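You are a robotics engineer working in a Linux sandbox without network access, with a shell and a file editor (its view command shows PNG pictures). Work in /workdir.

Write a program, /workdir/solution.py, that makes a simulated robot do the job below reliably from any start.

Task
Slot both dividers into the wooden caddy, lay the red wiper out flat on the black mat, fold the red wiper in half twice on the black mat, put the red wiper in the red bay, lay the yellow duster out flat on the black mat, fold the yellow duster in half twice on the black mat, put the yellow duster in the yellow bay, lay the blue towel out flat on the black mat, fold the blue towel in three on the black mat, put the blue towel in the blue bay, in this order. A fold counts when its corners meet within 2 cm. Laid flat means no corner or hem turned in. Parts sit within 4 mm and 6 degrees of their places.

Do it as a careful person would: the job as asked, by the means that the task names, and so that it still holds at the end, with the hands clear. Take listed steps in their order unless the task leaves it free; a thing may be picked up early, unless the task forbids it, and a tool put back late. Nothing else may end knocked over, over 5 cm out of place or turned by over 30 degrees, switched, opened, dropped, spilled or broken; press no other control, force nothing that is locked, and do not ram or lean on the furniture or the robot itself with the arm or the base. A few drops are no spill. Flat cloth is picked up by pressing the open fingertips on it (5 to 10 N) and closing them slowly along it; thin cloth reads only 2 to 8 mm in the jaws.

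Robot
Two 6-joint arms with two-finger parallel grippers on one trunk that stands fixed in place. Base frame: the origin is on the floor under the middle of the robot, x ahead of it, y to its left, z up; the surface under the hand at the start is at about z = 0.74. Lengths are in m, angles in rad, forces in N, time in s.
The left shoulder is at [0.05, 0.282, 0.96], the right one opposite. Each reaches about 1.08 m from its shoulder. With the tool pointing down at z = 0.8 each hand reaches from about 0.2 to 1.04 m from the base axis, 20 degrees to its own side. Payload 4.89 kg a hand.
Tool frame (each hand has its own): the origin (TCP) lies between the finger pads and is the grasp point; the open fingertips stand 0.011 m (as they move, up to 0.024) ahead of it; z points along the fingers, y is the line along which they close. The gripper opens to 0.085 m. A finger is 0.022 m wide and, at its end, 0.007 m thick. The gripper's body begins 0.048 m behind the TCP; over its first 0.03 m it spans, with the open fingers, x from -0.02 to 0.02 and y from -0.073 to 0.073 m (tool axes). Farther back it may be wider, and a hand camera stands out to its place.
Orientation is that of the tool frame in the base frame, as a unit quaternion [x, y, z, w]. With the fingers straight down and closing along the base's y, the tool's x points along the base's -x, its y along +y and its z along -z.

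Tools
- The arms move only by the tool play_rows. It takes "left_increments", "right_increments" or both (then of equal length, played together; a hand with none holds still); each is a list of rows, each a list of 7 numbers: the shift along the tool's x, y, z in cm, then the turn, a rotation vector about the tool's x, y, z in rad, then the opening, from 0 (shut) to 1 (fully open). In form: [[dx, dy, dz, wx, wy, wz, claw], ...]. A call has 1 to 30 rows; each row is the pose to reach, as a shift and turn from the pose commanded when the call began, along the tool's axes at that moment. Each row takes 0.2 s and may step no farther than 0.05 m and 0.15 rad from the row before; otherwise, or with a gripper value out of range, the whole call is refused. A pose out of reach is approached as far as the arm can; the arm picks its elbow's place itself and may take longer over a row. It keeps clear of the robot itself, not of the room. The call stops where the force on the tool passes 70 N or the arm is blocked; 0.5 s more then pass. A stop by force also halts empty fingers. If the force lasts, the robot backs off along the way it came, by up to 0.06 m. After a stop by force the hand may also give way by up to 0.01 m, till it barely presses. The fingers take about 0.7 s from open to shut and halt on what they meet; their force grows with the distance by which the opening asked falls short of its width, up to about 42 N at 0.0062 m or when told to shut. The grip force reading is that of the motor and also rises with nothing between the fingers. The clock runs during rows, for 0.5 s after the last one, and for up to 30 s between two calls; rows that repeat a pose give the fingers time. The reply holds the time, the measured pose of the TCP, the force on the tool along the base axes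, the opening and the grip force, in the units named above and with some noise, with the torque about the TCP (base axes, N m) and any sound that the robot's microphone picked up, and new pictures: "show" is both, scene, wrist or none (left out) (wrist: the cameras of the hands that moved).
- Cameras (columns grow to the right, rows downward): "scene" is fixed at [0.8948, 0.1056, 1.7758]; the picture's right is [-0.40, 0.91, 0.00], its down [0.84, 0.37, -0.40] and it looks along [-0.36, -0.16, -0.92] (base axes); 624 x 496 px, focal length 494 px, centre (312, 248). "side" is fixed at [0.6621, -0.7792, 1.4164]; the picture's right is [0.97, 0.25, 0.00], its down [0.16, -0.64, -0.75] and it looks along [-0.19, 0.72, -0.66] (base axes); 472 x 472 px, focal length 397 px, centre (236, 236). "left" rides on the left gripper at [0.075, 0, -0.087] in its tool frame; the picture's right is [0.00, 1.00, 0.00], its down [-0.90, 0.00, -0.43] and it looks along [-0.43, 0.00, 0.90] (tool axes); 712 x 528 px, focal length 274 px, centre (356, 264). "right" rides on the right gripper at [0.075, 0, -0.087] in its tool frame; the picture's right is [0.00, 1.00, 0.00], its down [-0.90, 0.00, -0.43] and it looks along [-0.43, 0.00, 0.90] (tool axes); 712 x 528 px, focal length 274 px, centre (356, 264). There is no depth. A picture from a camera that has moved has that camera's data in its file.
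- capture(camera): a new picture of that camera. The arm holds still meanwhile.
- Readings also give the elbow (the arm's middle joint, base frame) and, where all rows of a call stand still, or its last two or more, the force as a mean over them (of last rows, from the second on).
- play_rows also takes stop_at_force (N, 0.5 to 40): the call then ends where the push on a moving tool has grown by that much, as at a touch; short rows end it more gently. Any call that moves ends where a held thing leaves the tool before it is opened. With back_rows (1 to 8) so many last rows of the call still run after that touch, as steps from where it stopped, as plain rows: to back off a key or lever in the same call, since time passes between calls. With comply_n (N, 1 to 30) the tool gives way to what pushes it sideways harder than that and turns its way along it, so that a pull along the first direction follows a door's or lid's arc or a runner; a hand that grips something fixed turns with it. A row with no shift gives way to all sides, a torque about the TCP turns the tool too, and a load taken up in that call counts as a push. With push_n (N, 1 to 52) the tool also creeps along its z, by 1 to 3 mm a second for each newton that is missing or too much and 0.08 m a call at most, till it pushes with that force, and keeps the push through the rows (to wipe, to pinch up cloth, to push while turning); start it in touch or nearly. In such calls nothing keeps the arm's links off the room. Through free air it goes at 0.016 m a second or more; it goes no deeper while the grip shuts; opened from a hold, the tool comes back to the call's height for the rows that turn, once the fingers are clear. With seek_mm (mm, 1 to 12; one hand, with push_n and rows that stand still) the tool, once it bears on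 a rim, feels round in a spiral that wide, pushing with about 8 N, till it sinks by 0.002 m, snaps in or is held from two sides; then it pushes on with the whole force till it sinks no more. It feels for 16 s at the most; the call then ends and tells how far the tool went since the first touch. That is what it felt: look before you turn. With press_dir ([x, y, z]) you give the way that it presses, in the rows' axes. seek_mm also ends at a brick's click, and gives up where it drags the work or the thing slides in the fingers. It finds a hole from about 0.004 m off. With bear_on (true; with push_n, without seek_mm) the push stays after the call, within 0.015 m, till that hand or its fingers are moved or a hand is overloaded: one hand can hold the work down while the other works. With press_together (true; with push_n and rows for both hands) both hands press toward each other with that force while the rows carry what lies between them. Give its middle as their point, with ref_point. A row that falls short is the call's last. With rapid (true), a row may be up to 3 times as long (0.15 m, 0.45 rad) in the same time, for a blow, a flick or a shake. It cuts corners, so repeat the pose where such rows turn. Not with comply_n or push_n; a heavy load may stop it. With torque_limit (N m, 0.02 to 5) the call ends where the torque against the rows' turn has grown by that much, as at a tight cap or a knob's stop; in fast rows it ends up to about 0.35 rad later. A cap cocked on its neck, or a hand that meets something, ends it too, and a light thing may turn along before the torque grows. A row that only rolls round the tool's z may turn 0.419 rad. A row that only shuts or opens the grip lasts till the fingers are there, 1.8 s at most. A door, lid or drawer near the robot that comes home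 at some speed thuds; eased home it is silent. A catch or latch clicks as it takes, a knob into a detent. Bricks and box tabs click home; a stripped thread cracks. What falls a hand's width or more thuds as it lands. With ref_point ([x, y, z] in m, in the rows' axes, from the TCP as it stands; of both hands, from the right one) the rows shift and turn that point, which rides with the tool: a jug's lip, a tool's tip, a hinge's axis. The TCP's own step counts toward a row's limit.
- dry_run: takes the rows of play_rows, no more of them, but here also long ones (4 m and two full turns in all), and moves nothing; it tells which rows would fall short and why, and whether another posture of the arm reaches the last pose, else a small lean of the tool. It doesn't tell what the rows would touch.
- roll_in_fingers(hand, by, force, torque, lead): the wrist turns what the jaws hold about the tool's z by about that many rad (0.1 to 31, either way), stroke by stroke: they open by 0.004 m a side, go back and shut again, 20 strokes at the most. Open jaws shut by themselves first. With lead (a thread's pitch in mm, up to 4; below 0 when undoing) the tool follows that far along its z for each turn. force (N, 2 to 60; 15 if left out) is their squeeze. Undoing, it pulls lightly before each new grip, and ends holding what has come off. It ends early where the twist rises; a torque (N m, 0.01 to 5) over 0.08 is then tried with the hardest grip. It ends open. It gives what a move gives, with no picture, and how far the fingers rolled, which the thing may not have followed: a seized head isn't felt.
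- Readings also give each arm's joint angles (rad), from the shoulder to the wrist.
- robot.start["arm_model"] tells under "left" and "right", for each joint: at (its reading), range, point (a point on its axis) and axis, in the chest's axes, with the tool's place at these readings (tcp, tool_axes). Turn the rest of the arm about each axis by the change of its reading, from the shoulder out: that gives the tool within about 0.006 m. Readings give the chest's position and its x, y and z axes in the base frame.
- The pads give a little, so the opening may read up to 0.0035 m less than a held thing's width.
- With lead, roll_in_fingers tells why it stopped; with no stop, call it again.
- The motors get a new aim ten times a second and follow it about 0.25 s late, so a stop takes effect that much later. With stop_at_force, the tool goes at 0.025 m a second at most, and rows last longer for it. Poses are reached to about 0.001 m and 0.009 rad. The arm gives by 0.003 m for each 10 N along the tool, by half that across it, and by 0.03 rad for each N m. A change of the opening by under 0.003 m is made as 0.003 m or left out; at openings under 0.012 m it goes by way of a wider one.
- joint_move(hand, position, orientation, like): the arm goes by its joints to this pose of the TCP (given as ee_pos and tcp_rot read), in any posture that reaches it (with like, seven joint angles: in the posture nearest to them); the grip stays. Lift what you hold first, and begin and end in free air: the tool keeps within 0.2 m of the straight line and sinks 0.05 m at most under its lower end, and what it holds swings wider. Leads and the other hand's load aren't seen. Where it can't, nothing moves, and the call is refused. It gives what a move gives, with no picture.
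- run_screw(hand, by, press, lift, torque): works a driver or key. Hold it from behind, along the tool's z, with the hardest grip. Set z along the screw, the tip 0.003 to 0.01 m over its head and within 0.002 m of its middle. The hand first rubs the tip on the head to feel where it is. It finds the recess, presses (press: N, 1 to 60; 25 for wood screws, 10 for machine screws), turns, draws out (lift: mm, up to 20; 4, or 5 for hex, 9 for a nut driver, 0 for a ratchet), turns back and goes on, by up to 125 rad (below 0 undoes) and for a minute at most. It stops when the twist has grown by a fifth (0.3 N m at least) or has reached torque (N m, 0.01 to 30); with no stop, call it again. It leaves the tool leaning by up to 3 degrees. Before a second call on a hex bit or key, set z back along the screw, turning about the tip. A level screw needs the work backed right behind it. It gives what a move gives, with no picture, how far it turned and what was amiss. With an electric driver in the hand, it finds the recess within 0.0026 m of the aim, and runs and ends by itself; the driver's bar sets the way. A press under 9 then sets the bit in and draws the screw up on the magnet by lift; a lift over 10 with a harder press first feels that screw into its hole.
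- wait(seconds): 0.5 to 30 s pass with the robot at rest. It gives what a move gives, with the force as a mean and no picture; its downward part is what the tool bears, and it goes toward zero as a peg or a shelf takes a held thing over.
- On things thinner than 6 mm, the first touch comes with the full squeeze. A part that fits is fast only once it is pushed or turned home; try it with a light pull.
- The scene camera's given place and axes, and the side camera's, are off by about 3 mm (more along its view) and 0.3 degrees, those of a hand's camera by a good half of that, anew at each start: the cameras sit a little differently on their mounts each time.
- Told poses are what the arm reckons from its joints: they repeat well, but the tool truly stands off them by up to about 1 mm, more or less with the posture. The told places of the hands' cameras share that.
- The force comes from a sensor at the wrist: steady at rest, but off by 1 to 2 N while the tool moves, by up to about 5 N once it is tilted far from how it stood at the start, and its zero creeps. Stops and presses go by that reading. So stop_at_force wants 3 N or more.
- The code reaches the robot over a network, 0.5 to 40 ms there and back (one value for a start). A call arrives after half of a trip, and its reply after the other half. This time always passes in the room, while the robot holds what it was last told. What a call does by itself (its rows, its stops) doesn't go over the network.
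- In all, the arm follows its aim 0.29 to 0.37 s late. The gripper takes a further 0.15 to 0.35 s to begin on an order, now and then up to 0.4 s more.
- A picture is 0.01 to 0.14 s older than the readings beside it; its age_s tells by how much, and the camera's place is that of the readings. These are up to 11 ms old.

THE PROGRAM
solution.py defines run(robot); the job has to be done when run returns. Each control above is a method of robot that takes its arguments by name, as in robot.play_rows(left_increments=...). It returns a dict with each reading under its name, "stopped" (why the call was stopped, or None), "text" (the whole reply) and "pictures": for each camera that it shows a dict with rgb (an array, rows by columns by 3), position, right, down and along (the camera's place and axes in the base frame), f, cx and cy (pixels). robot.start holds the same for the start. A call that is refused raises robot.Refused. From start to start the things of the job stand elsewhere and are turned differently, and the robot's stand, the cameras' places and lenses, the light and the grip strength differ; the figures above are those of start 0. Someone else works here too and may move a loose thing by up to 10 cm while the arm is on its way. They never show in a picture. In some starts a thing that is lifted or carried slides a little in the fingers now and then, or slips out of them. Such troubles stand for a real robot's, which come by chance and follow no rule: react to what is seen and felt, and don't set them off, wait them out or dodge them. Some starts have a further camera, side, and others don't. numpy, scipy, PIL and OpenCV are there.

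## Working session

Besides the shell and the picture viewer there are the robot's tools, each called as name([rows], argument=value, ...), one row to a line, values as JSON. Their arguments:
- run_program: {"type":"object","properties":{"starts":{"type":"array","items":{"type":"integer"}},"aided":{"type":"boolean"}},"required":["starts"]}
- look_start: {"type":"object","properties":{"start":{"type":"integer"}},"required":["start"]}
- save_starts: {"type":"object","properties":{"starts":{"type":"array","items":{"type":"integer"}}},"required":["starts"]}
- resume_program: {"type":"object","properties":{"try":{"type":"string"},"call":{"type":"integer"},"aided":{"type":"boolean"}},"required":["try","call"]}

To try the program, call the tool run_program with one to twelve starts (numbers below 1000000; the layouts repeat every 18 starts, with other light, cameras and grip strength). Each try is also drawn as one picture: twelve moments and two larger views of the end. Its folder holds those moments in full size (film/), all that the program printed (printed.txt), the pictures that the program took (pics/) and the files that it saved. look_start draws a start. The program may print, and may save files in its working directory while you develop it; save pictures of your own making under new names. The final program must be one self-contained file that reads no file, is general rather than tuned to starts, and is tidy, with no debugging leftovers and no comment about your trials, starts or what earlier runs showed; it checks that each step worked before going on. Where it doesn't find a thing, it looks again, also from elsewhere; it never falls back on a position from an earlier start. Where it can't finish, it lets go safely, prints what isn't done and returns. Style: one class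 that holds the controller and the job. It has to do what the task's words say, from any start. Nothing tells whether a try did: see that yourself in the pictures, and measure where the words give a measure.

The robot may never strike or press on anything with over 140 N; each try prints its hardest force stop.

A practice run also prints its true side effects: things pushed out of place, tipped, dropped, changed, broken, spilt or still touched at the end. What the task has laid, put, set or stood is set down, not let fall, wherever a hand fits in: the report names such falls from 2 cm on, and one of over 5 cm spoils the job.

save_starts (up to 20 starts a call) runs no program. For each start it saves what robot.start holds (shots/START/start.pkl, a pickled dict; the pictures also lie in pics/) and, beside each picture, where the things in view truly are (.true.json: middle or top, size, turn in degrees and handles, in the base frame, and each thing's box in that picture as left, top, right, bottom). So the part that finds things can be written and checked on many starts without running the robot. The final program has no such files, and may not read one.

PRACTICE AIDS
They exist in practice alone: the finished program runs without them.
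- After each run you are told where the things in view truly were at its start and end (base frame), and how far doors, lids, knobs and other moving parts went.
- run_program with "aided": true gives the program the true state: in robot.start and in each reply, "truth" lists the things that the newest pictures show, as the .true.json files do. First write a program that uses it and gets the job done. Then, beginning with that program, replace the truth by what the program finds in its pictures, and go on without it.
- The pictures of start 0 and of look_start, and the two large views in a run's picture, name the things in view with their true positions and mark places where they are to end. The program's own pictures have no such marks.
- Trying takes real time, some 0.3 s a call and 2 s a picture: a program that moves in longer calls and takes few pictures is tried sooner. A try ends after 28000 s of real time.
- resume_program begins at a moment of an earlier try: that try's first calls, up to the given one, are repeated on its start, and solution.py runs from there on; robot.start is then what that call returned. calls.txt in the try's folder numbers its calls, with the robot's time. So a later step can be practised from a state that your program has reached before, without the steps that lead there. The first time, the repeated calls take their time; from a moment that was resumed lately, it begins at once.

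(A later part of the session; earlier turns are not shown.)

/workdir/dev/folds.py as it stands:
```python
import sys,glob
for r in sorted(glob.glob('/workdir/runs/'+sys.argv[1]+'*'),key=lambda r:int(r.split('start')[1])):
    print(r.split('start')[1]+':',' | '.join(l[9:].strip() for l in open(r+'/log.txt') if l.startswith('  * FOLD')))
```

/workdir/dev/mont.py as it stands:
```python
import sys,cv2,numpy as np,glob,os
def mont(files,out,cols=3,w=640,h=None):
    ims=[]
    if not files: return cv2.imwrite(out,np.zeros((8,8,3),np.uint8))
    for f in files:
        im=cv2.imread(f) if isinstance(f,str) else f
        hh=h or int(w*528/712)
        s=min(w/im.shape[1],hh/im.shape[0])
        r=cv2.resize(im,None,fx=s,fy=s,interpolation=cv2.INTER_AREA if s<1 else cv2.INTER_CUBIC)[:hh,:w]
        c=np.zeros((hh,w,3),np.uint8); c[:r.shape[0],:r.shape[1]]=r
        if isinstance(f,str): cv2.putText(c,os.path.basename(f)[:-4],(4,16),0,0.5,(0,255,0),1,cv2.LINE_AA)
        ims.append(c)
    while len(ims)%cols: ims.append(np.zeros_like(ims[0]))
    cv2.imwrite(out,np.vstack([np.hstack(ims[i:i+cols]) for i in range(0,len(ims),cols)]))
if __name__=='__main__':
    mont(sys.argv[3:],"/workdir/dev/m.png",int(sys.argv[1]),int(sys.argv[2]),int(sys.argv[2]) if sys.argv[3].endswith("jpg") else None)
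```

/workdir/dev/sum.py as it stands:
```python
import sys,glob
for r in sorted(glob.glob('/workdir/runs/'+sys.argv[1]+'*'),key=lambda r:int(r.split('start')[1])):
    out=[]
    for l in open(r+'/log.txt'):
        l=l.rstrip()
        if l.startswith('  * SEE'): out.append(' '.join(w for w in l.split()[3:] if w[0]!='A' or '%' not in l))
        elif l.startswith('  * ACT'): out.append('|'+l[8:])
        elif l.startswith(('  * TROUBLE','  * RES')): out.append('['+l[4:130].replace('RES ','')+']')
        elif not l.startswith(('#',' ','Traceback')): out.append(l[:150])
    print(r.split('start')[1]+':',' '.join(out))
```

run_program(starts=[0,1,2,3,4,5,6,7,12,13,14,17], aided=true)

```text
start 0: the program ran to its end; ended at 331 s after 200 calls; force stops 0; side effects: wp wiper is still touched; picture: runs/077_start0/film.png
truly, at the start (base frame, m): long divider middle [0.747, -0.226, 0.772], turned -93.0 degrees; short divider middle [0.707, -0.224, 0.772], turned -93.0 degrees; red wiper middle [0.679, 0.157, 0.757], its own corners [[0.66, 0.254, 0.741], [0.626, 0.16, 0.741], [0.69, 0.133, 0.756], [0.663, 0.202, 0.76]], 22% lying open; black mat top [0.412, 0.125, 0.744], turned -90.0 degrees; red bay top [0.372, -0.155, 0.746], turned -90.0 degrees; yellow duster middle [0.84, 0.041, 0.757], its own corners [[0.856, 0.148, 0.744], [0.843, 0.069, 0.741], [0.777, -0.064, 0.741], [0.908, 0.047, 0.741]], 27% lying open; yellow bay top [0.562, -0.155, 0.746], turned -90.0 degrees; blue towel middle [0.606, 0.414, 0.757], its own corners [[0.647, 0.501, 0.741], [0.653, 0.398, 0.741], [0.601, 0.326, 0.741], [0.5, 0.364, 0.741]], 27% lying open; blue bay top [0.467, -0.31, 0.746], turned -90.0 degrees; wooden caddy middle [0.467, -0.225,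 0.762], turned -90.0 degrees; divider rest middle [0.727, -0.225, 0.752], turned -93.0 degrees; red scrap tray middle [0.627, 0.565, 0.756], turned -90.0 degrees
truly, at the end (base frame, m): long divider middle [0.469, -0.241, 0.77], turned 180.0 degrees; short divider middle [0.47, -0.156, 0.77], turned -90.0 degrees; red wiper middle [0.582, 0.025, 1.078], its own corners [[0.621, 0.029, 1.152], [0.528, 0.064, 1.002], [0.611, -0.026, 0.935], [0.628, 0.008, 1.046]], 13% lying open; black mat top [0.412, 0.125, 0.744], turned -90.0 degrees; red bay top [0.375, -0.155, 0.746], turned -90.0 degrees; yellow duster middle [0.84, 0.041, 0.757], its own corners [[0.856, 0.148, 0.744], [0.843, 0.069, 0.741], [0.777, -0.064, 0.741], [0.908, 0.047, 0.741]], 27% lying open; yellow bay top [0.565, -0.155, 0.746], turned -90.0 degrees; blue towel middle [0.606, 0.414, 0.757], its own corners [[0.647, 0.501, 0.741], [0.653, 0.398, 0.741], [0.601, 0.326, 0.741], [0.5, 0.364, 0.741]], 27% lying open; blue bay top [0.47, -0.31, 0.746], turned -90.0 degrees; wooden caddy middle [0.47, -0.224, 0.762], turned -90.0 degrees; divider rest middle [0.728, -0.225, 0.752], turned -93.0 degrees

start 1: the program ran to its end; ended at 333 s after 193 calls; force stops 1, the hardest at 70 N; side effects: wp towel is still touched; picture: runs/077_start1/film.png
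truly, at the start (base frame, m): long divider middle [0.806, -0.235, 0.772], turned -95.0 degrees; short divider middle [0.766, -0.232, 0.772], turned -95.0 degrees; red wiper middle [0.73, -0.007, 0.757], its own corners [[0.682, 0.086, 0.741], [0.691, -0.011, 0.741], [0.792, -0.046, 0.741], [0.757, 0.059, 0.741]], 25% lying open; black mat top [0.462, 0.025, 0.744], turned -90.0 degrees; red bay top [0.422, -0.255, 0.746], turned -90.0 degrees; yellow duster middle [0.959, 0.036, 0.754], its own corners [[0.949, 0.148, 0.745], [0.959, 0.052, 0.741], [0.945, -0.09, 0.741], [1.03, 0.049, 0.741]], 26% lying open; yellow bay top [0.612, -0.255, 0.746], turned -90.0 degrees; blue towel middle [0.72, 0.284, 0.754], its own corners [[0.732, 0.382, 0.741], [0.773, 0.289, 0.741], [0.73, 0.195, 0.741], [0.595, 0.231, 0.741]], 33% lying open; blue bay top [0.517, -0.41, 0.746], turned -90.0 degrees; wooden caddy middle [0.517, -0.325, 0.762], turned -90.0 degrees; divider rest middle [0.786, -0.234, 0.752], turned -95.0 degrees
truly, at the end (base frame, m): long divider middle [0.806, -0.235, 0.772], turned -95.0 degrees; short divider middle [0.766, -0.232, 0.772], turned -95.0 degrees; red wiper middle [0.729, -0.007, 0.756], its own corners [[0.681, 0.086, 0.741], [0.691, -0.011, 0.741], [0.792, -0.046, 0.741], [0.756, 0.059, 0.741]], 25% lying open; black mat top [0.462, 0.025, 0.744], turned -90.0 degrees; red bay top [0.422, -0.255, 0.746], turned -90.0 degrees; yellow duster middle [0.616, -0.254, 0.752], its own corners [[0.58, -0.199, 0.753], [0.558, -0.192, 0.747], [0.559, -0.19, 0.748], [0.538, -0.219, 0.747]], 27% lying open; yellow bay top [0.612, -0.255, 0.746], turned -90.0 degrees; blue towel middle [0.403, 0.025, 0.751], its own corners [[0.351, -0.076,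 0.761], [0.344, 0.09, 0.758], [0.351, -0.083, 0.761], [0.566, -0.007, 0.745]], 41% lying open; blue bay top [0.517, -0.41, 0.746], turned -90.0 degrees; wooden caddy middle [0.517, -0.325, 0.762], turned -90.0 degrees
trouble: stopped in row 4 (right hand): the force on the tool passed its limit at 70 N (the readings are from after the stop); the commanded pose is now the measured one

start 2: the program ran to its end; ended at 441 s after 260 calls; force stops 0; side effects: wp wiper is still touched; picture: runs/077_start2/film.png
truly, at the start (base frame, m): long divider middle [0.865, -0.258, 0.772], turned -88.0 degrees; short divider middle [0.825, -0.259, 0.772], turned -88.0 degrees; red wiper middle [0.769, 0.092, 0.758], its own corners [[0.74, 0.187, 0.756], [0.711, 0.093, 0.741], [0.817, 0.056, 0.741], [0.773, 0.172, 0.741]], 27% lying open; black mat top [0.512, 0.075, 0.744], turned -90.0 degrees; red bay top [0.472, -0.205, 0.746], turned -90.0 degrees; yellow duster middle [0.967, 0.114, 0.754], its own corners [[0.963, 0.228, 0.741], [0.952, 0.137, 0.74], [0.959, -0.035, 0.741], [0.984, 0.149, 0.75]], 25% lying open; yellow bay top [0.662, -0.205, 0.746], turned -90.0 degrees; blue towel middle [0.684, 0.349, 0.756], its own corners [[0.716, 0.425, 0.741], [0.714, 0.32, 0.741], [0.681, 0.248, 0.741], [0.562, 0.387, 0.742]], 35% lying open; blue bay top [0.567, -0.36, 0.746], turned -90.0 degrees; wooden caddy middle [0.567, -0.275, 0.762], turned -90.0 degrees; red scrap tray middle [0.727, 0.515, 0.756], turned -90.0 degrees; divider rest middle [0.845, -0.259, 0.752], turned -88.0 degrees; blue impeller middle [0.677, 0.64, 0.758], turned -78.0 degrees
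truly, at the end (base frame, m): long divider middle [0.567, -0.29, 0.77], turned 180.0 degrees; short divider middle [0.568, -0.205, 0.77], turned -90.0 degrees; red wiper middle [0.463, 0.118, 0.748], its own corners [[0.626, 0.204, 0.75], [0.377, 0.208, 0.745], [0.404, -0.04, 0.745], [0.391, 0.186, 0.745]], 52% lying open; black mat top [0.512, 0.075, 0.744], turned -90.0 degrees; red bay top [0.473, -0.204, 0.746], turned -90.0 degrees; yellow duster middle [0.967, 0.114, 0.754], its own corners [[0.963, 0.228, 0.741], [0.952, 0.137, 0.74], [0.959, -0.035, 0.741], [0.984, 0.149, 0.75]], 25% lying open; yellow bay top [0.663, -0.204, 0.746], turned -90.0 degrees; blue towel middle [0.578, -0.363, 0.752], its own corners [[0.456, -0.414, 0.76], [0.685, -0.389, 0.756], [0.701, -0.34, 0.747], [0.453, -0.352, 0.747]], 35% lying open; blue bay top [0.568, -0.359, 0.746], turned -90.0 degrees; wooden caddy middle [0.568, -0.273, 0.762], turned -90.0 degrees
trouble: stopped in row 15 (right hand): the held thing left the tool; the commanded pose is now the measured one

start 3: the program ran to its end; ended at 330 s after 202 calls; force stops 0; side effects: wp wiper is still touched; picture: runs/077_start3/film.png
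truly, at the start (base frame, m): long divider middle [0.759, -0.328, 0.772], turned -72.0 degrees; short divider middle [0.721, -0.34, 0.772], turned -72.0 degrees; red wiper middle [0.678, 0.01, 0.754], its own corners [[0.61, 0.095, 0.741], [0.616, 0.013, 0.741], [0.701, -0.025, 0.741], [0.677, 0.074, 0.745]], 30% lying open; black mat top [0.412, 0.025, 0.744], turned -90.0 degrees; red bay top [0.372, -0.255, 0.746], turned -90.0 degrees; yellow duster middle [0.821, 0.035, 0.753], its own corners [[0.815, 0.149, 0.743], [0.803, 0.058, 0.74], [0.768, -0.093, 0.741], [0.904, 0.06, 0.741]], 32% lying open; yellow bay top [0.562, -0.255, 0.746], turned -90.0 degrees; blue towel middle [0.629, 0.283, 0.758], its own corners [[0.653, 0.384, 0.741], [0.683, 0.272, 0.741], [0.654, 0.191, 0.741], [0.504, 0.235, 0.741]], 33% lying open; blue bay top [0.467, -0.41, 0.746], turned -90.0 degrees; wooden caddy middle [0.467, -0.325, 0.762], turned -90.0 degrees; divider rest middle [0.74, -0.334, 0.752], turned -72.0 degrees; red scrap tray middle [0.627, 0.465, 0.756], turned -90.0 degrees
truly, at the end (base frame, m): long divider middle [0.759, -0.328, 0.772], turned -72.0 degrees; short divider middle [0.721, -0.34, 0.772], turned -72.0 degrees; red wiper middle [0.606, -0.051, 1.106], its own corners [[0.627, -0.007, 0.938], [0.635, -0.037, 1.044], [0.595, -0.022, 1.271], [0.625, -0.102, 1.069]], 12% lying open; black mat top [0.412, 0.025, 0.744], turned -90.0 degrees; red bay top [0.372, -0.255, 0.746], turned -90.0 degrees; yellow duster middle [0.821, 0.035, 0.753], its own corners [[0.815, 0.149, 0.743], [0.803, 0.058, 0.74], [0.768, -0.093, 0.741], [0.904, 0.06, 0.741]], 32% lying open; yellow bay top [0.562, -0.255, 0.746], turned -90.0 degrees; blue towel middle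 [0.629, 0.283, 0.758], its own corners [[0.653, 0.384, 0.741], [0.683, 0.272, 0.741], [0.654, 0.191, 0.741], [0.504, 0.235, 0.741]], 33% lying open; blue bay top [0.467, -0.41, 0.746], turned -90.0 degrees; red scrap tray middle [0.627, 0.465, 0.756], turned -90.0 degrees
trouble: the corners of the red cloth do not meet

start 4: the program ran to its end; ended at 461 s after 266 calls; force stops 0; side effects: none; picture: runs/077_start4/film.png
truly, at the start (base frame, m): long divider middle [0.807, -0.296, 0.772], turned -84.0 degrees; short divider middle [0.767, -0.3, 0.772], turned -84.0 degrees; red wiper middle [0.713, 0.046, 0.756], its own corners [[0.658, 0.137, 0.741], [0.666, 0.048, 0.741], [0.756, 0.022, 0.741], [0.737, 0.111, 0.743]], 22% lying open; black mat top [0.462, 0.025, 0.744], turned -90.0 degrees; red bay top [0.422, -0.255, 0.746], turned -90.0 degrees; yellow duster middle [0.926, 0.032, 0.754], its own corners [[0.902, 0.147, 0.741], [0.901, 0.059, 0.741], [0.915, -0.089, 0.741], [1.004, 0.055, 0.741]], 30% lying open; yellow bay top [0.612, -0.255, 0.746], turned -90.0 degrees; blue towel middle [0.677, 0.297, 0.757], its own corners [[0.746, 0.383, 0.741], [0.731, 0.27, 0.741], [0.674, 0.212, 0.741], [0.557, 0.255, 0.741]], 30% lying open; blue bay top [0.517, -0.41, 0.746], turned -90.0 degrees; divider rest middle [0.787, -0.298, 0.752], turned -84.0 degrees; wooden caddy middle [0.517, -0.325, 0.762], turned -90.0 degrees; short stitching lock middle [0.672, -0.64, 0.748], turned -96.0 degrees; long stitching lock middle [0.802, -0.64, 0.748], turned -87.0 degrees; long stitching lock middle [0.672, -0.69, 0.748], turned -90.0 degrees; medium stitching lock middle [0.802, -0.69, 0.748], turned -93.0 degrees
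truly, at the end (base frame, m): long divider middle [0.517, -0.343, 0.77], turned 0.0 degrees; short divider middle [0.518, -0.258, 0.77], turned 90.0 degrees; red wiper middle [0.713, 0.046, 0.756], its own corners [[0.658, 0.136, 0.741], [0.666, 0.048, 0.741], [0.756, 0.022, 0.741], [0.737, 0.111, 0.743]], 22% lying open; black mat top [0.462, 0.025, 0.744], turned -90.0 degrees; red bay top [0.423, -0.256, 0.746], turned -90.0 degrees; yellow duster middle [0.427, 0.078, 0.748], its own corners [[0.342, 0.124, 0.745], [0.47, 0.131, 0.745], [0.568, -0.016, 0.748], [0.318, -0.048, 0.745]], 69% lying open; yellow bay top [0.613, -0.257, 0.746], turned -90.0 degrees; blue towel middle [0.677, 0.297, 0.757], its own corners [[0.746, 0.383, 0.741], [0.731, 0.27, 0.741], [0.674, 0.212, 0.741], [0.557, 0.255, 0.741]], 30% lying open; blue bay top [0.517, -0.411, 0.746], turned -90.0 degrees; wooden caddy middle [0.518, -0.326, 0.762], turned -90.0 degrees
trouble: stopped in row 6 (right hand): the held thing left the tool; the commanded pose is now the measured one

start 5: the program ran to its end; ended at 460 s after 250 calls; force stops 0; side effects: wp wiper is still touched; picture: runs/077_start5/film.png
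truly, at the start (base frame, m): long divider middle [0.761, -0.22, 0.772], turned -88.0 degrees; short divider middle [0.721, -0.221, 0.772], turned -88.0 degrees; red wiper middle [0.653, 0.142, 0.754], its own corners [[0.596, 0.221, 0.741], [0.612, 0.161, 0.741], [0.692, 0.138, 0.763], [0.605, 0.202, 0.748]], 25% lying open; black mat top [0.412, 0.125, 0.744], turned -90.0 degrees; red bay top [0.372, -0.155, 0.746], turned -90.0 degrees; yellow duster middle [0.87, 0.131, 0.754], its own corners [[0.867, 0.245, 0.743], [0.844, 0.157, 0.74], [0.877, -0.004, 0.741], [0.867, 0.17, 0.76]], 21% lying open; yellow bay top [0.562, -0.155, 0.746], turned -90.0 degrees; blue towel middle [0.619, 0.416, 0.759], its own corners [[0.63, 0.484, 0.744], [0.669, 0.4, 0.741], [0.603, 0.33, 0.741], [0.506, 0.376, 0.741]], 27% lying open; blue bay top [0.467, -0.31, 0.746], turned -90.0 degrees; divider rest middle [0.741, -0.221, 0.752], turned -88.0 degrees; wooden caddy middle [0.467, -0.225, 0.762], turned -90.0 degrees; red scrap tray middle [0.627, 0.565, 0.756], turned -90.0 degrees
truly, at the end (base frame, m): long divider middle [0.761, -0.22, 0.772], turned -88.0 degrees; short divider middle [0.721, -0.221, 0.772], turned -88.0 degrees; red wiper middle [0.597, -0.003, 1.137], its own corners [[0.63, 0.011, 0.969], [0.557, 0.002, 1.082], [0.601, -0.053, 1.306], [0.607, -0.042, 1.092]], 10% lying open; black mat top [0.412, 0.125, 0.744], turned -90.0 degrees; red bay top [0.372, -0.156, 0.746], turned -90.0 degrees; yellow duster middle [0.87, 0.131, 0.754], its own corners [[0.867, 0.245, 0.743], [0.844, 0.157, 0.74], [0.877, -0.004, 0.741], [0.867, 0.17, 0.76]], 21% lying open; yellow bay top [0.562, -0.156, 0.746], turned -90.0 degrees; blue towel middle [0.481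, -0.313, 0.75], its own corners [[0.354, -0.294, 0.747], [0.608, -0.295, 0.747], [0.602, -0.355, 0.753], [0.358, -0.353, 0.76]], 40% lying open; blue bay top [0.467, -0.311, 0.746], turned -90.0 degrees; wooden caddy middle [0.467, -0.225, 0.762], turned -90.0 degrees
trouble: the corners of the blue cloth do not meet

start 6: the program ran to its end; ended at 331 s after 205 calls; force stops 0; side effects: none; picture: runs/077_start6/film.png
truly, at the start (base frame, m): long divider middle [0.863, -0.186, 0.772], turned -86.0 degrees; short divider middle [0.823, -0.188, 0.772], turned -86.0 degrees; red wiper middle [0.763, 0.116, 0.756], its own corners [[0.716, 0.207, 0.741], [0.713, 0.115, 0.741], [0.804, 0.081, 0.741], [0.779, 0.192, 0.741]], 25% lying open; black mat top [0.512, 0.075, 0.744], turned -90.0 degrees; red bay top [0.472, -0.205, 0.746], turned -90.0 degrees; yellow duster middle [0.978, 0.13, 0.754], its own corners [[0.94, 0.242, 0.741], [0.98, 0.147, 0.74], [0.982, 0.005, 0.741], [1.061, 0.168, 0.741]], 35% lying open; yellow bay top [0.662, -0.205, 0.746], turned -90.0 degrees; blue towel middle [0.725, 0.375, 0.756], its own corners [[0.764, 0.456, 0.741], [0.782, 0.364, 0.742], [0.708, 0.29, 0.741], [0.629, 0.365, 0.741]], 28% lying open; blue bay top [0.567, -0.36, 0.746], turned -90.0 degrees; wooden caddy middle [0.567, -0.275, 0.762], turned -90.0 degrees; red scrap tray middle [0.727, 0.515, 0.756], turned -90.0 degrees; divider rest middle [0.843, -0.187, 0.752], turned -86.0 degrees; short stitching lock middle [0.722, -0.59, 0.748], turned -96.0 degrees; long stitching lock middle [0.722, -0.64, 0.748], turned -90.0 degrees; long stitching lock middle [0.852, -0.59, 0.748], turned -87.0 degrees; blue impeller middle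 [0.677, 0.64, 0.758], turned -78.0 degrees
truly, at the end (base frame, m): long divider middle [0.567, -0.29, 0.77], turned 179.0 degrees; short divider middle [0.568, -0.205, 0.77], turned -91.0 degrees; red wiper middle [0.509, 0.072, 0.746], its own corners [[0.388, -0.06, 0.748], [0.382, 0.193, 0.745], [0.635, 0.199, 0.747], [0.632, -0.048, 0.752]], 97% lying open; black mat top [0.512, 0.075, 0.744], turned -90.0 degrees; red bay top [0.473, -0.203, 0.746], turned -91.0 degrees; yellow duster middle [0.978, 0.13, 0.754], its own corners [[0.94, 0.242, 0.741], [0.98, 0.147, 0.74], [0.982, 0.005, 0.741], [1.061, 0.168, 0.741]], 35% lying open; yellow bay top [0.663, -0.205, 0.746], turned -91.0 degrees; blue towel middle [0.725, 0.375, 0.756], its own corners [[0.764, 0.456, 0.741], [0.782, 0.364, 0.742], [0.708, 0.29, 0.741], [0.629, 0.365, 0.741]], 28% lying open; blue bay top [0.567, -0.359, 0.746], turned -91.0 degrees; wooden caddy middle [0.567, -0.273, 0.762], turned -91.0 degrees; divider rest middle [0.843, -0.187, 0.752], turned -86.0 degrees; red scrap tray middle [0.727, 0.515, 0.756], turned -90.0 degrees

start 7: the program ran to its end; ended at 333 s after 184 calls; force stops 0; side effects: wp duster is still touched; picture: runs/077_start7/film.png
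truly, at the start (base frame, m): long divider middle [0.693, -0.311, 0.772], turned -100.0 degrees; short divider middle [0.654, -0.304, 0.772], turned -100.0 degrees; red wiper middle [0.625, -0.038, 0.756], its own corners [[0.586, 0.06, 0.76], [0.564, -0.022, 0.741], [0.666, -0.074, 0.741], [0.629, 0.037, 0.743]], 24% lying open; black mat top [0.362, -0.025, 0.744], turned -90.0 degrees; red bay top [0.322, -0.305, 0.746], turned -90.0 degrees; yellow duster middle [0.802, -0.02, 0.753], its own corners [[0.811, 0.097, 0.741], [0.782, 0.007, 0.74], [0.746, -0.125, 0.741], [0.829, 0.009, 0.778]], 23% lying open; yellow bay top [0.512, -0.305, 0.746], turned -90.0 degrees; blue towel middle [0.586, 0.245, 0.757], its own corners [[0.622, 0.317, 0.741], [0.583, 0.241, 0.741], [0.557, 0.151, 0.741], [0.473, 0.203, 0.741]], 27% lying open; blue bay top [0.417, -0.46, 0.746], turned -90.0 degrees; divider rest middle [0.673, -0.307, 0.752], turned -100.0 degrees; wooden caddy middle [0.417, -0.375, 0.762], turned -90.0 degrees
truly, at the end (base frame, m): long divider middle [0.693, -0.311, 0.772], turned -100.0 degrees; short divider middle [0.654, -0.304, 0.772], turned -100.0 degrees; red wiper middle [0.624, -0.037, 0.755], its own corners [[0.563, 0.052, 0.741], [0.564, -0.022, 0.741], [0.666, -0.074, 0.741], [0.628, 0.037, 0.743]], 26% lying open; black mat top [0.362, -0.025, 0.744], turned -90.0 degrees; red bay top [0.322, -0.305, 0.746], turned -90.0 degrees; yellow duster middle [0.348, 0.018, 0.747], its own corners [[0.475, -0.093, 0.745], [0.227, -0.097, 0.75], [0.266, 0.065, 0.763], [0.468, 0.104, 0.758]], 75% lying open; yellow bay top [0.512, -0.305, 0.746], turned -90.0 degrees; blue towel middle [0.586, 0.244, 0.757], its own corners [[0.622, 0.317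, 0.741], [0.583, 0.241, 0.741], [0.557, 0.15, 0.741], [0.473, 0.2, 0.741]], 28% lying open; blue bay top [0.417, -0.46, 0.746], turned -90.0 degrees; wooden caddy middle [0.417, -0.375, 0.762], turned -90.0 degrees

start 12: the program ran to its end; ended at 333 s after 198 calls; force stops 0; side effects: wp wiper is still touched; picture: runs/077_start12/film.png
truly, at the start (base frame, m): long divider middle [0.894, -0.311, 0.772], turned -85.0 degrees; short divider middle [0.854, -0.314, 0.772], turned -85.0 degrees; red wiper middle [0.779, 0.057, 0.755], its own corners [[0.745, 0.157, 0.758], [0.713, 0.073, 0.744], [0.814, 0.018, 0.741], [0.806, 0.132, 0.758]], 29% lying open; black mat top [0.512, 0.025, 0.744], turned -90.0 degrees; red bay top [0.472, -0.255, 0.746], turned -90.0 degrees; yellow duster middle [0.934, 0.006, 0.755], its own corners [[0.964, 0.114, 0.741], [0.929, 0.026, 0.74], [0.859, -0.106, 0.741], [1.011, 0.005, 0.741]], 28% lying open; yellow bay top [0.662, -0.255, 0.746], turned -90.0 degrees; blue towel middle [0.756, 0.301, 0.759], its own corners [[0.778, 0.377, 0.741], [0.798, 0.293, 0.741], [0.74, 0.211, 0.741], [0.64, 0.267, 0.741]], 26% lying open; blue bay top [0.567, -0.41, 0.746], turned -90.0 degrees; wooden caddy middle [0.567, -0.325, 0.762], turned -90.0 degrees; divider rest middle [0.874, -0.313, 0.752], turned -85.0 degrees; short stitching lock middle [0.722, -0.64, 0.748], turned -96.0 degrees; red scrap tray middle [0.727, 0.465, 0.756], turned -90.0 degrees
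truly, at the end (base frame, m): long divider middle [0.894, -0.311, 0.772], turned -85.0 degrees; short divider middle [0.854, -0.314, 0.772], turned -85.0 degrees; red wiper middle [0.461, 0.022, 0.751], its own corners [[0.4, -0.066, 0.77], [0.599, -0.063, 0.761], [0.4, -0.067, 0.756], [0.413, 0.122, 0.746]], 42% lying open; black mat top [0.512, 0.025, 0.744], turned -90.0 degrees; red bay top [0.472, -0.255, 0.746], turned -90.0 degrees; yellow duster middle [0.934, 0.006, 0.755], its own corners [[0.964, 0.114, 0.741], [0.929, 0.026, 0.74], [0.859, -0.106, 0.741], [1.011, 0.005, 0.741]], 28% lying open; yellow bay top [0.662, -0.255, 0.746], turned -90.0 degrees; blue towel middle [0.756, 0.301, 0.759], its own corners [[0.778, 0.377, 0.741], [0.798, 0.293, 0.741], [0.74, 0.211, 0.741], [0.64, 0.267, 0.741]], 26% lying open; blue bay top [0.567, -0.41, 0.746], turned -90.0 degrees; wooden caddy middle [0.567, -0.325, 0.762], turned -90.0 degrees

start 13: the program ran to its end; ended at 336 s after 198 calls; force stops 0; side effects: wp towel is still touched; picture: runs/077_start13/film.png
truly, at the start (base frame, m): long divider middle [0.814, -0.199, 0.772], turned -106.0 degrees; short divider middle [0.776, -0.188, 0.772], turned -106.0 degrees; red wiper middle [0.714, 0.115, 0.757], its own corners [[0.705, 0.214, 0.757], [0.666, 0.129, 0.741], [0.761, 0.063, 0.741], [0.705, 0.186, 0.771]], 22% lying open; black mat top [0.462, 0.125, 0.744], turned -90.0 degrees; red bay top [0.422, -0.155, 0.746], turned -90.0 degrees; yellow duster middle [0.938, 0.138, 0.755], its own corners [[0.928, 0.249, 0.741], [0.933, 0.16, 0.74], [0.888, 0.014, 0.741], [1.014, 0.172, 0.741]], 31% lying open; yellow bay top [0.612, -0.155, 0.746], turned -90.0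 degrees; blue towel middle [0.704, 0.37, 0.755], its own corners [[0.75, 0.463, 0.741], [0.742, 0.341, 0.741], [0.7, 0.274, 0.743], [0.719, 0.409, 0.774]], 25% lying open; blue bay top [0.517, -0.31, 0.746], turned -90.0 degrees; wooden caddy middle [0.517, -0.225, 0.762], turned -90.0 degrees; divider rest middle [0.795, -0.194, 0.752], turned -106.0 degrees; red scrap tray middle [0.677, 0.565, 0.756], turned -90.0 degrees; blue impeller middle [0.627, 0.69, 0.758], turned -78.0 degrees; short stitching lock middle [0.672, -0.54, 0.748], turned -96.0 degrees; cracked impeller middle [0.737, 0.69, 0.758], turned -90.0 degrees
truly, at the end (base frame, m): long divider middle [0.814, -0.199, 0.772], turned -106.0 degrees; short divider middle [0.776, -0.188, 0.772], turned -106.0 degrees; red wiper middle [0.713, 0.115, 0.756], its own corners [[0.692, 0.215, 0.753], [0.666, 0.129, 0.741], [0.761, 0.063, 0.741], [0.704, 0.186, 0.766]], 22% lying open; black mat top [0.462, 0.125, 0.744], turned -90.0 degrees; red bay top [0.422, -0.156, 0.746], turned -90.0 degrees; yellow duster middle [0.616, -0.151, 0.754], its own corners [[0.569, -0.08, 0.747], [0.556, -0.108, 0.747], [0.562, -0.111, 0.747], [0.556, -0.107, 0.75]], 24% lying open; yellow bay top [0.612, -0.156, 0.746], turned -90.0 degrees; blue towel middle [0.621, -0.016, 1.108], its own corners [[0.586, -0.038, 1.272], [0.577, -0.006, 1.046], [0.638, 0.028, 0.94], [0.647, -0.046, 1.057]], 13% lying open; blue bay top [0.517, -0.311, 0.746], turned -90.0 degrees; wooden caddy middle [0.517, -0.225, 0.762], turned -90.0 degrees

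start 14: the program ran to its end; ended at 330 s after 202 calls; force stops 0; side effects: wp towel is still touched; picture: runs/077_start14/film.png
truly, at the start (base frame, m): long divider middle [0.727, -0.31, 0.772], turned -79.0 degrees; short divider middle [0.688, -0.318, 0.772], turned -79.0 degrees; red wiper middle [0.609, 0.018, 0.755], its own corners [[0.569, 0.12, 0.756], [0.544, 0.027, 0.741], [0.651, -0.019, 0.741], [0.637, 0.108, 0.741]], 31% lying open; black mat top [0.362, 0.025, 0.744], turned -90.0 degrees; red bay top [0.322, -0.255, 0.746], turned -90.0 degrees; yellow duster middle [0.814, 0.011, 0.753], its own corners [[0.824, 0.125, 0.741], [0.8, 0.038, 0.74], [0.795, -0.139, 0.741], [0.833, 0.056, 0.763]], 23% lying open; yellow bay top [0.512, -0.255, 0.746], turned -90.0 degrees; blue towel middle [0.619, 0.292, 0.758], its own corners [[0.639, 0.372, 0.741], [0.671, 0.321, 0.741], [0.605, 0.2, 0.741], [0.515, 0.245, 0.741]], 25% lying open; blue bay top [0.417, -0.41, 0.746], turned -90.0 degrees; wooden caddy middle [0.417, -0.325, 0.762], turned -90.0 degrees; divider rest middle [0.707, -0.314, 0.752], turned -79.0 degrees; short stitching lock middle [0.572, -0.64, 0.748], turned -96.0 degrees; long stitching lock middle [0.702, -0.64, 0.748], turned -87.0 degrees; red scrap tray middle [0.577, 0.465, 0.756], turned -90.0 degrees; long stitching lock middle [0.572, -0.69, 0.748], turned -90.0 degrees
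truly, at the end (base frame, m): long divider middle [0.418, -0.338, 0.77], turned 0.0 degrees; short divider middle [0.419, -0.253, 0.77], turned 90.0 degrees; red wiper middle [0.607, 0.018, 0.754], its own corners [[0.537, 0.113, 0.747], [0.544, 0.026, 0.741], [0.651, -0.019, 0.741], [0.638, 0.108, 0.741]], 33% lying open; black mat top [0.362, 0.025, 0.744], turned -90.0 degrees; red bay top [0.324, -0.252, 0.746], turned -90.0 degrees; yellow duster middle [0.814, 0.011, 0.753], its own corners [[0.824, 0.125, 0.741], [0.8, 0.038, 0.74], [0.795, -0.139, 0.741], [0.833, 0.056, 0.763]], 23% lying open; yellow bay top [0.514, -0.252, 0.746], turned -90.0 degrees; blue towel middle [0.586, 0.045, 1.005], its own corners [[0.633, 0.033, 0.837], [0.608, -0.014, 0.943], [0.612, 0.013, 1.15], [0.51, 0.018, 0.964]], 12% lying open; blue bay top [0.419, -0.407, 0.746], turned -90.0 degrees; wooden caddy middle [0.419, -0.321, 0.762], turned -90.0 degrees; divider rest middle [0.707, -0.314, 0.752], turned -78.0 degrees

start 17: the program ran to its end; ended at 333 s after 186 calls; force stops 0; side effects: wp towel is still touched; picture: runs/077_start17/film.png
truly, at the start (base frame, m): long divider middle [0.754, -0.154, 0.772], turned -110.0 degrees; short divider middle [0.717, -0.141, 0.772], turned -110.0 degrees; red wiper middle [0.683, 0.217, 0.758], its own corners [[0.639, 0.307, 0.758], [0.635, 0.213, 0.741], [0.721, 0.196, 0.741], [0.661, 0.285, 0.748]], 20% lying open; black mat top [0.412, 0.175, 0.744], turned -90.0 degrees; red bay top [0.372, -0.105, 0.746], turned -90.0 degrees; yellow duster middle [0.912, 0.21, 0.753], its own corners [[0.871, 0.312, 0.741], [0.905, 0.226, 0.74], [0.951, 0.083, 0.741], [0.953, 0.276, 0.741]],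 31% lying open; yellow bay top [0.562, -0.105, 0.746], turned -90.0 degrees; blue towel middle [0.669, 0.463, 0.756], its own corners [[0.7, 0.544, 0.741], [0.724, 0.439, 0.741], [0.664, 0.376, 0.741], [0.562, 0.444, 0.743]], 25% lying open; blue bay top [0.467, -0.26, 0.746], turned -90.0 degrees; wooden caddy middle [0.467, -0.175, 0.762], turned -90.0 degrees; divider rest middle [0.735, -0.147, 0.752], turned -110.0 degrees; red scrap tray middle [0.627, 0.615, 0.756], turned -90.0 degrees; blue impeller middle [0.577, 0.74, 0.758], turned -78.0 degrees; cracked impeller middle [0.687, 0.74, 0.758], turned -90.0 degrees
truly, at the end (base frame, m): long divider middle [0.754, -0.154, 0.772], turned -110.0 degrees; short divider middle [0.717, -0.141, 0.772], turned -110.0 degrees; red wiper middle [0.682, 0.217, 0.757], its own corners [[0.623, 0.299, 0.746], [0.635, 0.213, 0.741], [0.721, 0.196, 0.741], [0.662, 0.287, 0.746]], 21% lying open; black mat top [0.412, 0.175, 0.744], turned -90.0 degrees; red bay top [0.372, -0.105, 0.746], turned -90.0 degrees; yellow duster middle [0.912, 0.21, 0.753], its own corners [[0.871, 0.312, 0.741], [0.905, 0.226, 0.74], [0.951, 0.083, 0.741], [0.953, 0.276, 0.741]], 31% lying open; yellow bay top [0.562, -0.105, 0.746], turned -90.0 degrees; blue towel middle [0.437, 0.175, 0.75], its own corners [[0.285, 0.075, 0.748], [0.53, 0.046, 0.745], [0.499, 0.249, 0.75], [0.393, 0.307, 0.745]], 72% lying open; blue bay top [0.467, -0.26, 0.746], turned -90.0 degrees; wooden caddy middle [0.467, -0.175, 0.762], turned -90.0 degrees; divider rest middle [0.735, -0.147, 0.752], turned -110.0 degrees; red scrap tray middle [0.627, 0.615, 0.756], turned -90.0 degrees
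trouble: a pose is out of reach
```

```bash
cd /workdir; python3 dev/sum.py 077; python3 dev/folds.py 077; grep -l Traceback runs/077*/log.txt
```

```text
0: [over F-2 27,-1,-22 t0 z105] [A F-1 26,-0,-23 t3 z71] [B F-1 26,-0,-21 t0 z72] [in F1 26,-1,-21 t0 z46] [True 61] [over F-0 -0,-2,-21 t1 z105] [A F-0 -1,-5,-21 t9 z73] [B F-1 -1,-2,-21 t0 z73] [in F0 -1,-2,-21 t0 z46] [True 114] 22% |S o4.4 |Lo188 n2.4 d196 F2 |Sh212 n2.8 d205 F2 y30 40% |S o2.4 |Sh238 n2.0 d205 F2 y-150 50% |S o8.4 |Sh224 n2.8 d189 F2 y180 73% |S o2.8
1: 26% |S o2.0 |Sh244 n1.6 d226 F2 y-150 95% |s2:15 97% |s5:14 100% [flat 91] o10.1/2.3 d230 F2 49% 49% o3.2/4.0 27% [stowed 193] 33% |S o2.9 |Sh243 n1.6 d209 F2 y150 95% |W [TROUBLE stopped in row 4 (right hand): the force on the tool passed its limit at 70 N (the readings are from after the stop); ] ! 41% |S o2.3 |Sh230
2: [over F-1 27,-1,-20 t0 z106] [A F-1 26,0,-22 t2 z74] [B F-1 27,0,-20 t0 z74] [in F4 27,-1,-20 t0 z46] [True 59] [over F-0 -0,-2,-20 t0 z106] [A F-0 -1,-5,-20 t9 z73] [B F-0 0,-2,-20 t0 z73] [in F6 -1,-2,-20 t0 z46] [True 109] 35% |S o2.4 |Sh240 [TROUBLE stopped in row 15 (right hand): the held thing left the tool; the commanded pose is now the measured one] n1.4 ! 27% |S o2.4 |Sh219 n0.0 |Sh186 n1.7 d165 F5 y120 92% |W 98% |s1:13 99% |s5:10 100% [flat 287] o2.4/3.1 39% 39% [stowed 351] 27% |S o3.1 |Lo286 n2.0 d317 F3 |Sh234
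3: 30% |S o4.6 |Lo276 n1.8 d279 F2 |Sh195 n1.8 d174 F4 y-150 90% |W |W 91% |s5:27 97% [flat 143] o2.4/8.8 d232 F2 47% 47% [TROUBLE the corners of the red cloth do not meet] ! 47% |P o3.8/3.5 d174 F2 51% |P o4.6/2.4 d180 F2 51% |P o3.8/2.1 d171 F2 47% |S o10.5 |Lo253 n1.8 d240 F2
4: [over F-1 26,-0,-21 t0 z106] [A F-0 26,-0,-22 t2 z73] [B F-1 27,0,-21 t0 z72] [in F8 27,-0,-21 t0 z46] [True 57] [over F-0 -0,-0,-21 t0 z106] [A F-0 0,-4,-20 t9 z73] [B F-0 0,-1,-20 t0 z73] [in F6 0,-1,-20 t0 z46] [True 111] 30% |S o1.9 |Sh227 n0.0 |Sh229 n1.9 d196 F2 y-121 64% |S o7.0 |Sh202 n1.9 d179 F2 y59 72% |P o1.9/2.6 d185 F2 96% |s2:14 96% |s3:13 97% |s0:9 97% [flat 317] o2.9/7.7 d231 F2 50% 50% o2.6/3.8 26% [TROUBLE stopped in row 6 (right hand): the held thing left the tool; the commanded pose is now the measured one] ! 20% |S o3.5 |Sh230
5: 27% |S o2.7 |Sh233 n2.3 d207 F2 y-120 66% |P o2.1/2.1 d162 F3 94% |W 95% |s3:29 96% |s0:14 97% |s2:10 98% |s3:14 98% |s5:9 100% |F o2.3/2.1 d158 F3 80% |P o2.7/2.7 d183 F1 100% |s3:8 100% [flat 253] o2.3/2.7 37% [TROUBLE the corners of the blue cloth do not meet] ! 37% |P o6.1/3.6 d180 F3 59% |P o2.7/2.7 d170 F2 97% |s3:12 100% [flat 349] o2.1/2.7 37% 37% [stowed 412] 26% |S o3.6 |Lo266
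6: [over F-1 28,0,-21 t0 z104] [A F-1 26,-1,-21 t2 z76] [B F-1 28,-1,-20 t0 z73] [in F6 28,-1,-20 t0 z46] [True 61] [over F-1 -1,-0,-25 t0 z101] [A F-1 -0,-4,-25 t9 z69] [B F-0 -0,0,-25 t0 z69] [in F0 -0,1,-25 t0 z46] [True 111] 25% |S o8.4 |Sh207 n1.9 d207 F2 y-0 47% |S o2.9 |Lo231 n1.6 d190 F2 |Lo275 n1.6 d332 F1? |Sh218 n1.6 d193 F1 y-150 70% |P o2.4/2.4 d160 F2 77% |P
7: 23% |S o2.0 |Sh231 n2.0 d203 F1 y-120 50% |S o3.2 |Sh181 n4.4 d159 F7 y150 40% |S o2.0 |Sh200 n1.6 d180 F3 y30 79% |P o2.4/2.0 d163 F1 82% |W |W 31% |S o2.4 |Sh235 n0.0 |Sh188
12: [TROUBLE a pose is out of reach] 29% |S o2.2 |Lo249 n1.5 d272 F2 |Sh234 n2.2 d213 F2 y-149 71% |S o2.2 |Sh240 n2.2 d220 F2 y150 67% |S o2.2 |Sh240 n1.5 d203 F2 y-119 83% |W |W 81% |F o3.7/3.0 d146 F2 58% |S o1.9 |Sh237
13: 31% |S o2.0 |Sh220 n1.7 d201 F2 y-150 78% |S o2.0 |Sh219 n1.7 d200 F1 y30 90% |W 96% |s2:17 97% |s0:13 98% |s5:9 100% [flat 185] o2.0/2.4 d228 F2 47% 47% o8.2/2.4 22% [stowed 282] 25% |S o2.7 |Lo284 n1.7 d286 F2
14: [over F-1 30,-1,-20 t0 z105] [A F-1 30,-0,-21 t2 z73] [B F-1 31,-1,-20 t0 z73] [in F-0 30,-1,-20 t0 z46] [True 60] [over F-1 0,1,-21 t0 z106] [A F0 1,-3,-20 t9 z72] [B F-0 1,1,-21 t0 z72] [in F0 1,1,-21 t0 z46] [True 112] 25% |S o2.3 |Sh212 n2.3 d192 F2 y-121 66% |P o2.9/2.9 d176 F2 95% |W 43% |S o0.0 43% |S o0.0 43% |S o3.2 |Sh225 n1.7 d215 F2 y150 66% |S o2.3 |Sh237
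17: 25% |S o2.9 |Sh192 n0.0 |Sh227 n1.7 d200 F2 y180 87% |W |W 82% |F [TROUBLE a pose is out of reach] o2.3/2.9 d184 F1 ! 43% |P o2.9/3.2 d198 F2 51% |P o2.3/3.2 d202 F2 53% |P o0.0/3.2 51% |S o0.0 51% |S o0.0 51% |S o2.3 |Sh230 n2.3 d201 F2 y-60 76% |P
0: 
1: hem a120 s248/249 e4 | hem a120 s249/249 e3 | down 01:57,-6 32:37,-2 h24 | Q251/130/263/111 a5 o10.1/2.3 d230 F2 01:32,-10 32:6,-1 h22 | Q257/131/256/110 a5 01:30,-12 32:9,-3 h22 | air -11,8 -2,-12 -3,-13 16,18 | down -24,-2 0,-8 0,-12 24,22 =54 h26 | Q125/137/132/136 a17 o3.2/4.0 -25,0 1,-6 1,-12 24,18 =53 h23 | air -4,14 2,-10 -3,-13 4,8 | down -22,-2 -1,-8 -1,-12 24,22 =53 h35 | BAY o2.3/3.6 -21,-1 1,-8 0,-10 21,19 =47 h27
2: down 38,-130 16,113 -32,135 -24,-117 h25 | Q265/106/273/101 a7 o2.4/3.1 40,-132 15,116 -32,134 -22,-118 h26 | Q267/106/272/101 a7 35,-133 22,116 -32,134 -26,-117 h24 | air 82,44 -97,17 -72,-32 88,-29 | down 102,41 -96,13 -111,-31 105,-22 h35 | BAY o5.1 118,40 -111,15 -127,-34 121,-22 h31
3: hem a124 s248/250 e1 | hem a124 s249/251 e1 | down 03:36,1 12:34,0 h24 | Q251/125/263/106 a8 o2.4/8.8 d232 F2 03:10,5 12:20,-1 h28 | Q248/124/261/108 a31 03:10,4 12:21,-2 h28
4: hem a118 s242/246 e1 | hem a118 s243/246 e0 | down 03:49,-6 12:30,-8 h23 | Q256/127/259/124 a5 o2.9/7.7 d231 F2 03:6,-10 12:-3,-5 h10 | Q257/127/258/124 a6 03:6,-10 12:-3,-5 h9 | air -5,-2 -4,-3 15,11 -5,-5 | down 0,0 -13,-4 14,8 -2,-4 =30 h31 | Q128/144/130/128 a10 o2.6/3.8 0,0 -13,-5 14,9 -2,-3 =30 h20
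5: down 37,-122 26,124 -39,126 -23,-128 h24 | Q263/116/256/94 a8 o2.3/2.7 38,-124 22,126 -39,125 -22,-128 h30 | down -42,-126 -28,129 40,121 30,-123 h23 | Q262/98/260/105 a5 o2.1/2.7 -42,-126 -28,128 40,120 30,-122 h17 | Q262/98/259/106 a4 -42,-126 -28,128 40,120 30,-122 h16 | air 92,-27 -77,-29 -91,29 77,27 | down 102,-29 -104,-31 -98,30 98,29 h38 | BAY o4.8 126,-30 -128,-29 -122,31 122,29 h18
6: 
7: 
12: 
13: hem a122 s249/248 e2 | hem a121 s249/248 e3 | down 03:-41,-8 12:-38,-7 h22 | Q254/112/256/113 a5 o2.0/2.4 d228 F2 03:-32,-6 12:3,2 h22 | Q255/112/256/113 a5 03:-31,-6 12:2,3 h22 | air -1,-13 4,0 -1,-5 -1,19 | down -3,-15 5,-2 -4,4 2,14 =31 h35 | Q112/127/117/130 a9 o8.2/2.4 -3,-15 5,-1 -5,3 2,14 =30 h30 | air -12,-18 9,0 8,5 -4,12 | down -9,-22 4,4 0,10 4,6 =33 h34 | BAY o2.0/2.4 -8,-22 5,6 -1,10 4,6 =33 h34
14: 
17: 
```

```bash
cd /workdir; cat dev/all.py; python3 dev/all.py '077*' 6 330 f; grep -n "TXT\|TROUBLE" runs/077_start12/log.txt | head -5
```

```text
import sys,glob,re
sys.path.insert(0,'/workdir/dev')
from mont import mont
# all.py run cols width kinds [lo hi]
lo,hi=(int(sys.argv[5]),int(sys.argv[6])) if len(sys.argv)>6 else (0,99999)
N=lambda f:int(re.search(r'(\d+)[a-z]?\.jpg',f).group(1))
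fs=[f for r in sorted(glob.glob('/workdir/runs/'+sys.argv[1]),key=lambda r:int(r.split('start')[1])) for f in sorted(glob.glob(r+'/['+sys.argv[4]+'][0-9]*.jpg'),key=N) if lo<=N(f)<=hi]
mont(fs,'/workdir/dev/m.png',int(sys.argv[2]),int(sys.argv[3]),int(sys.argv[3]))
25:#21 26.7 {'rapid': True} | R [0.9405,-0.3096,0.9728] F[0.3,-0.4,0.0] o85.1 TXT right hand out of reach, approached as far as the arm can: row 4 (row 4: joint 3 at its end (1 is at the shoulder); short by 0.055 m and 0.035 rad)
26:  * TROUBLE a pose is out of reach
```

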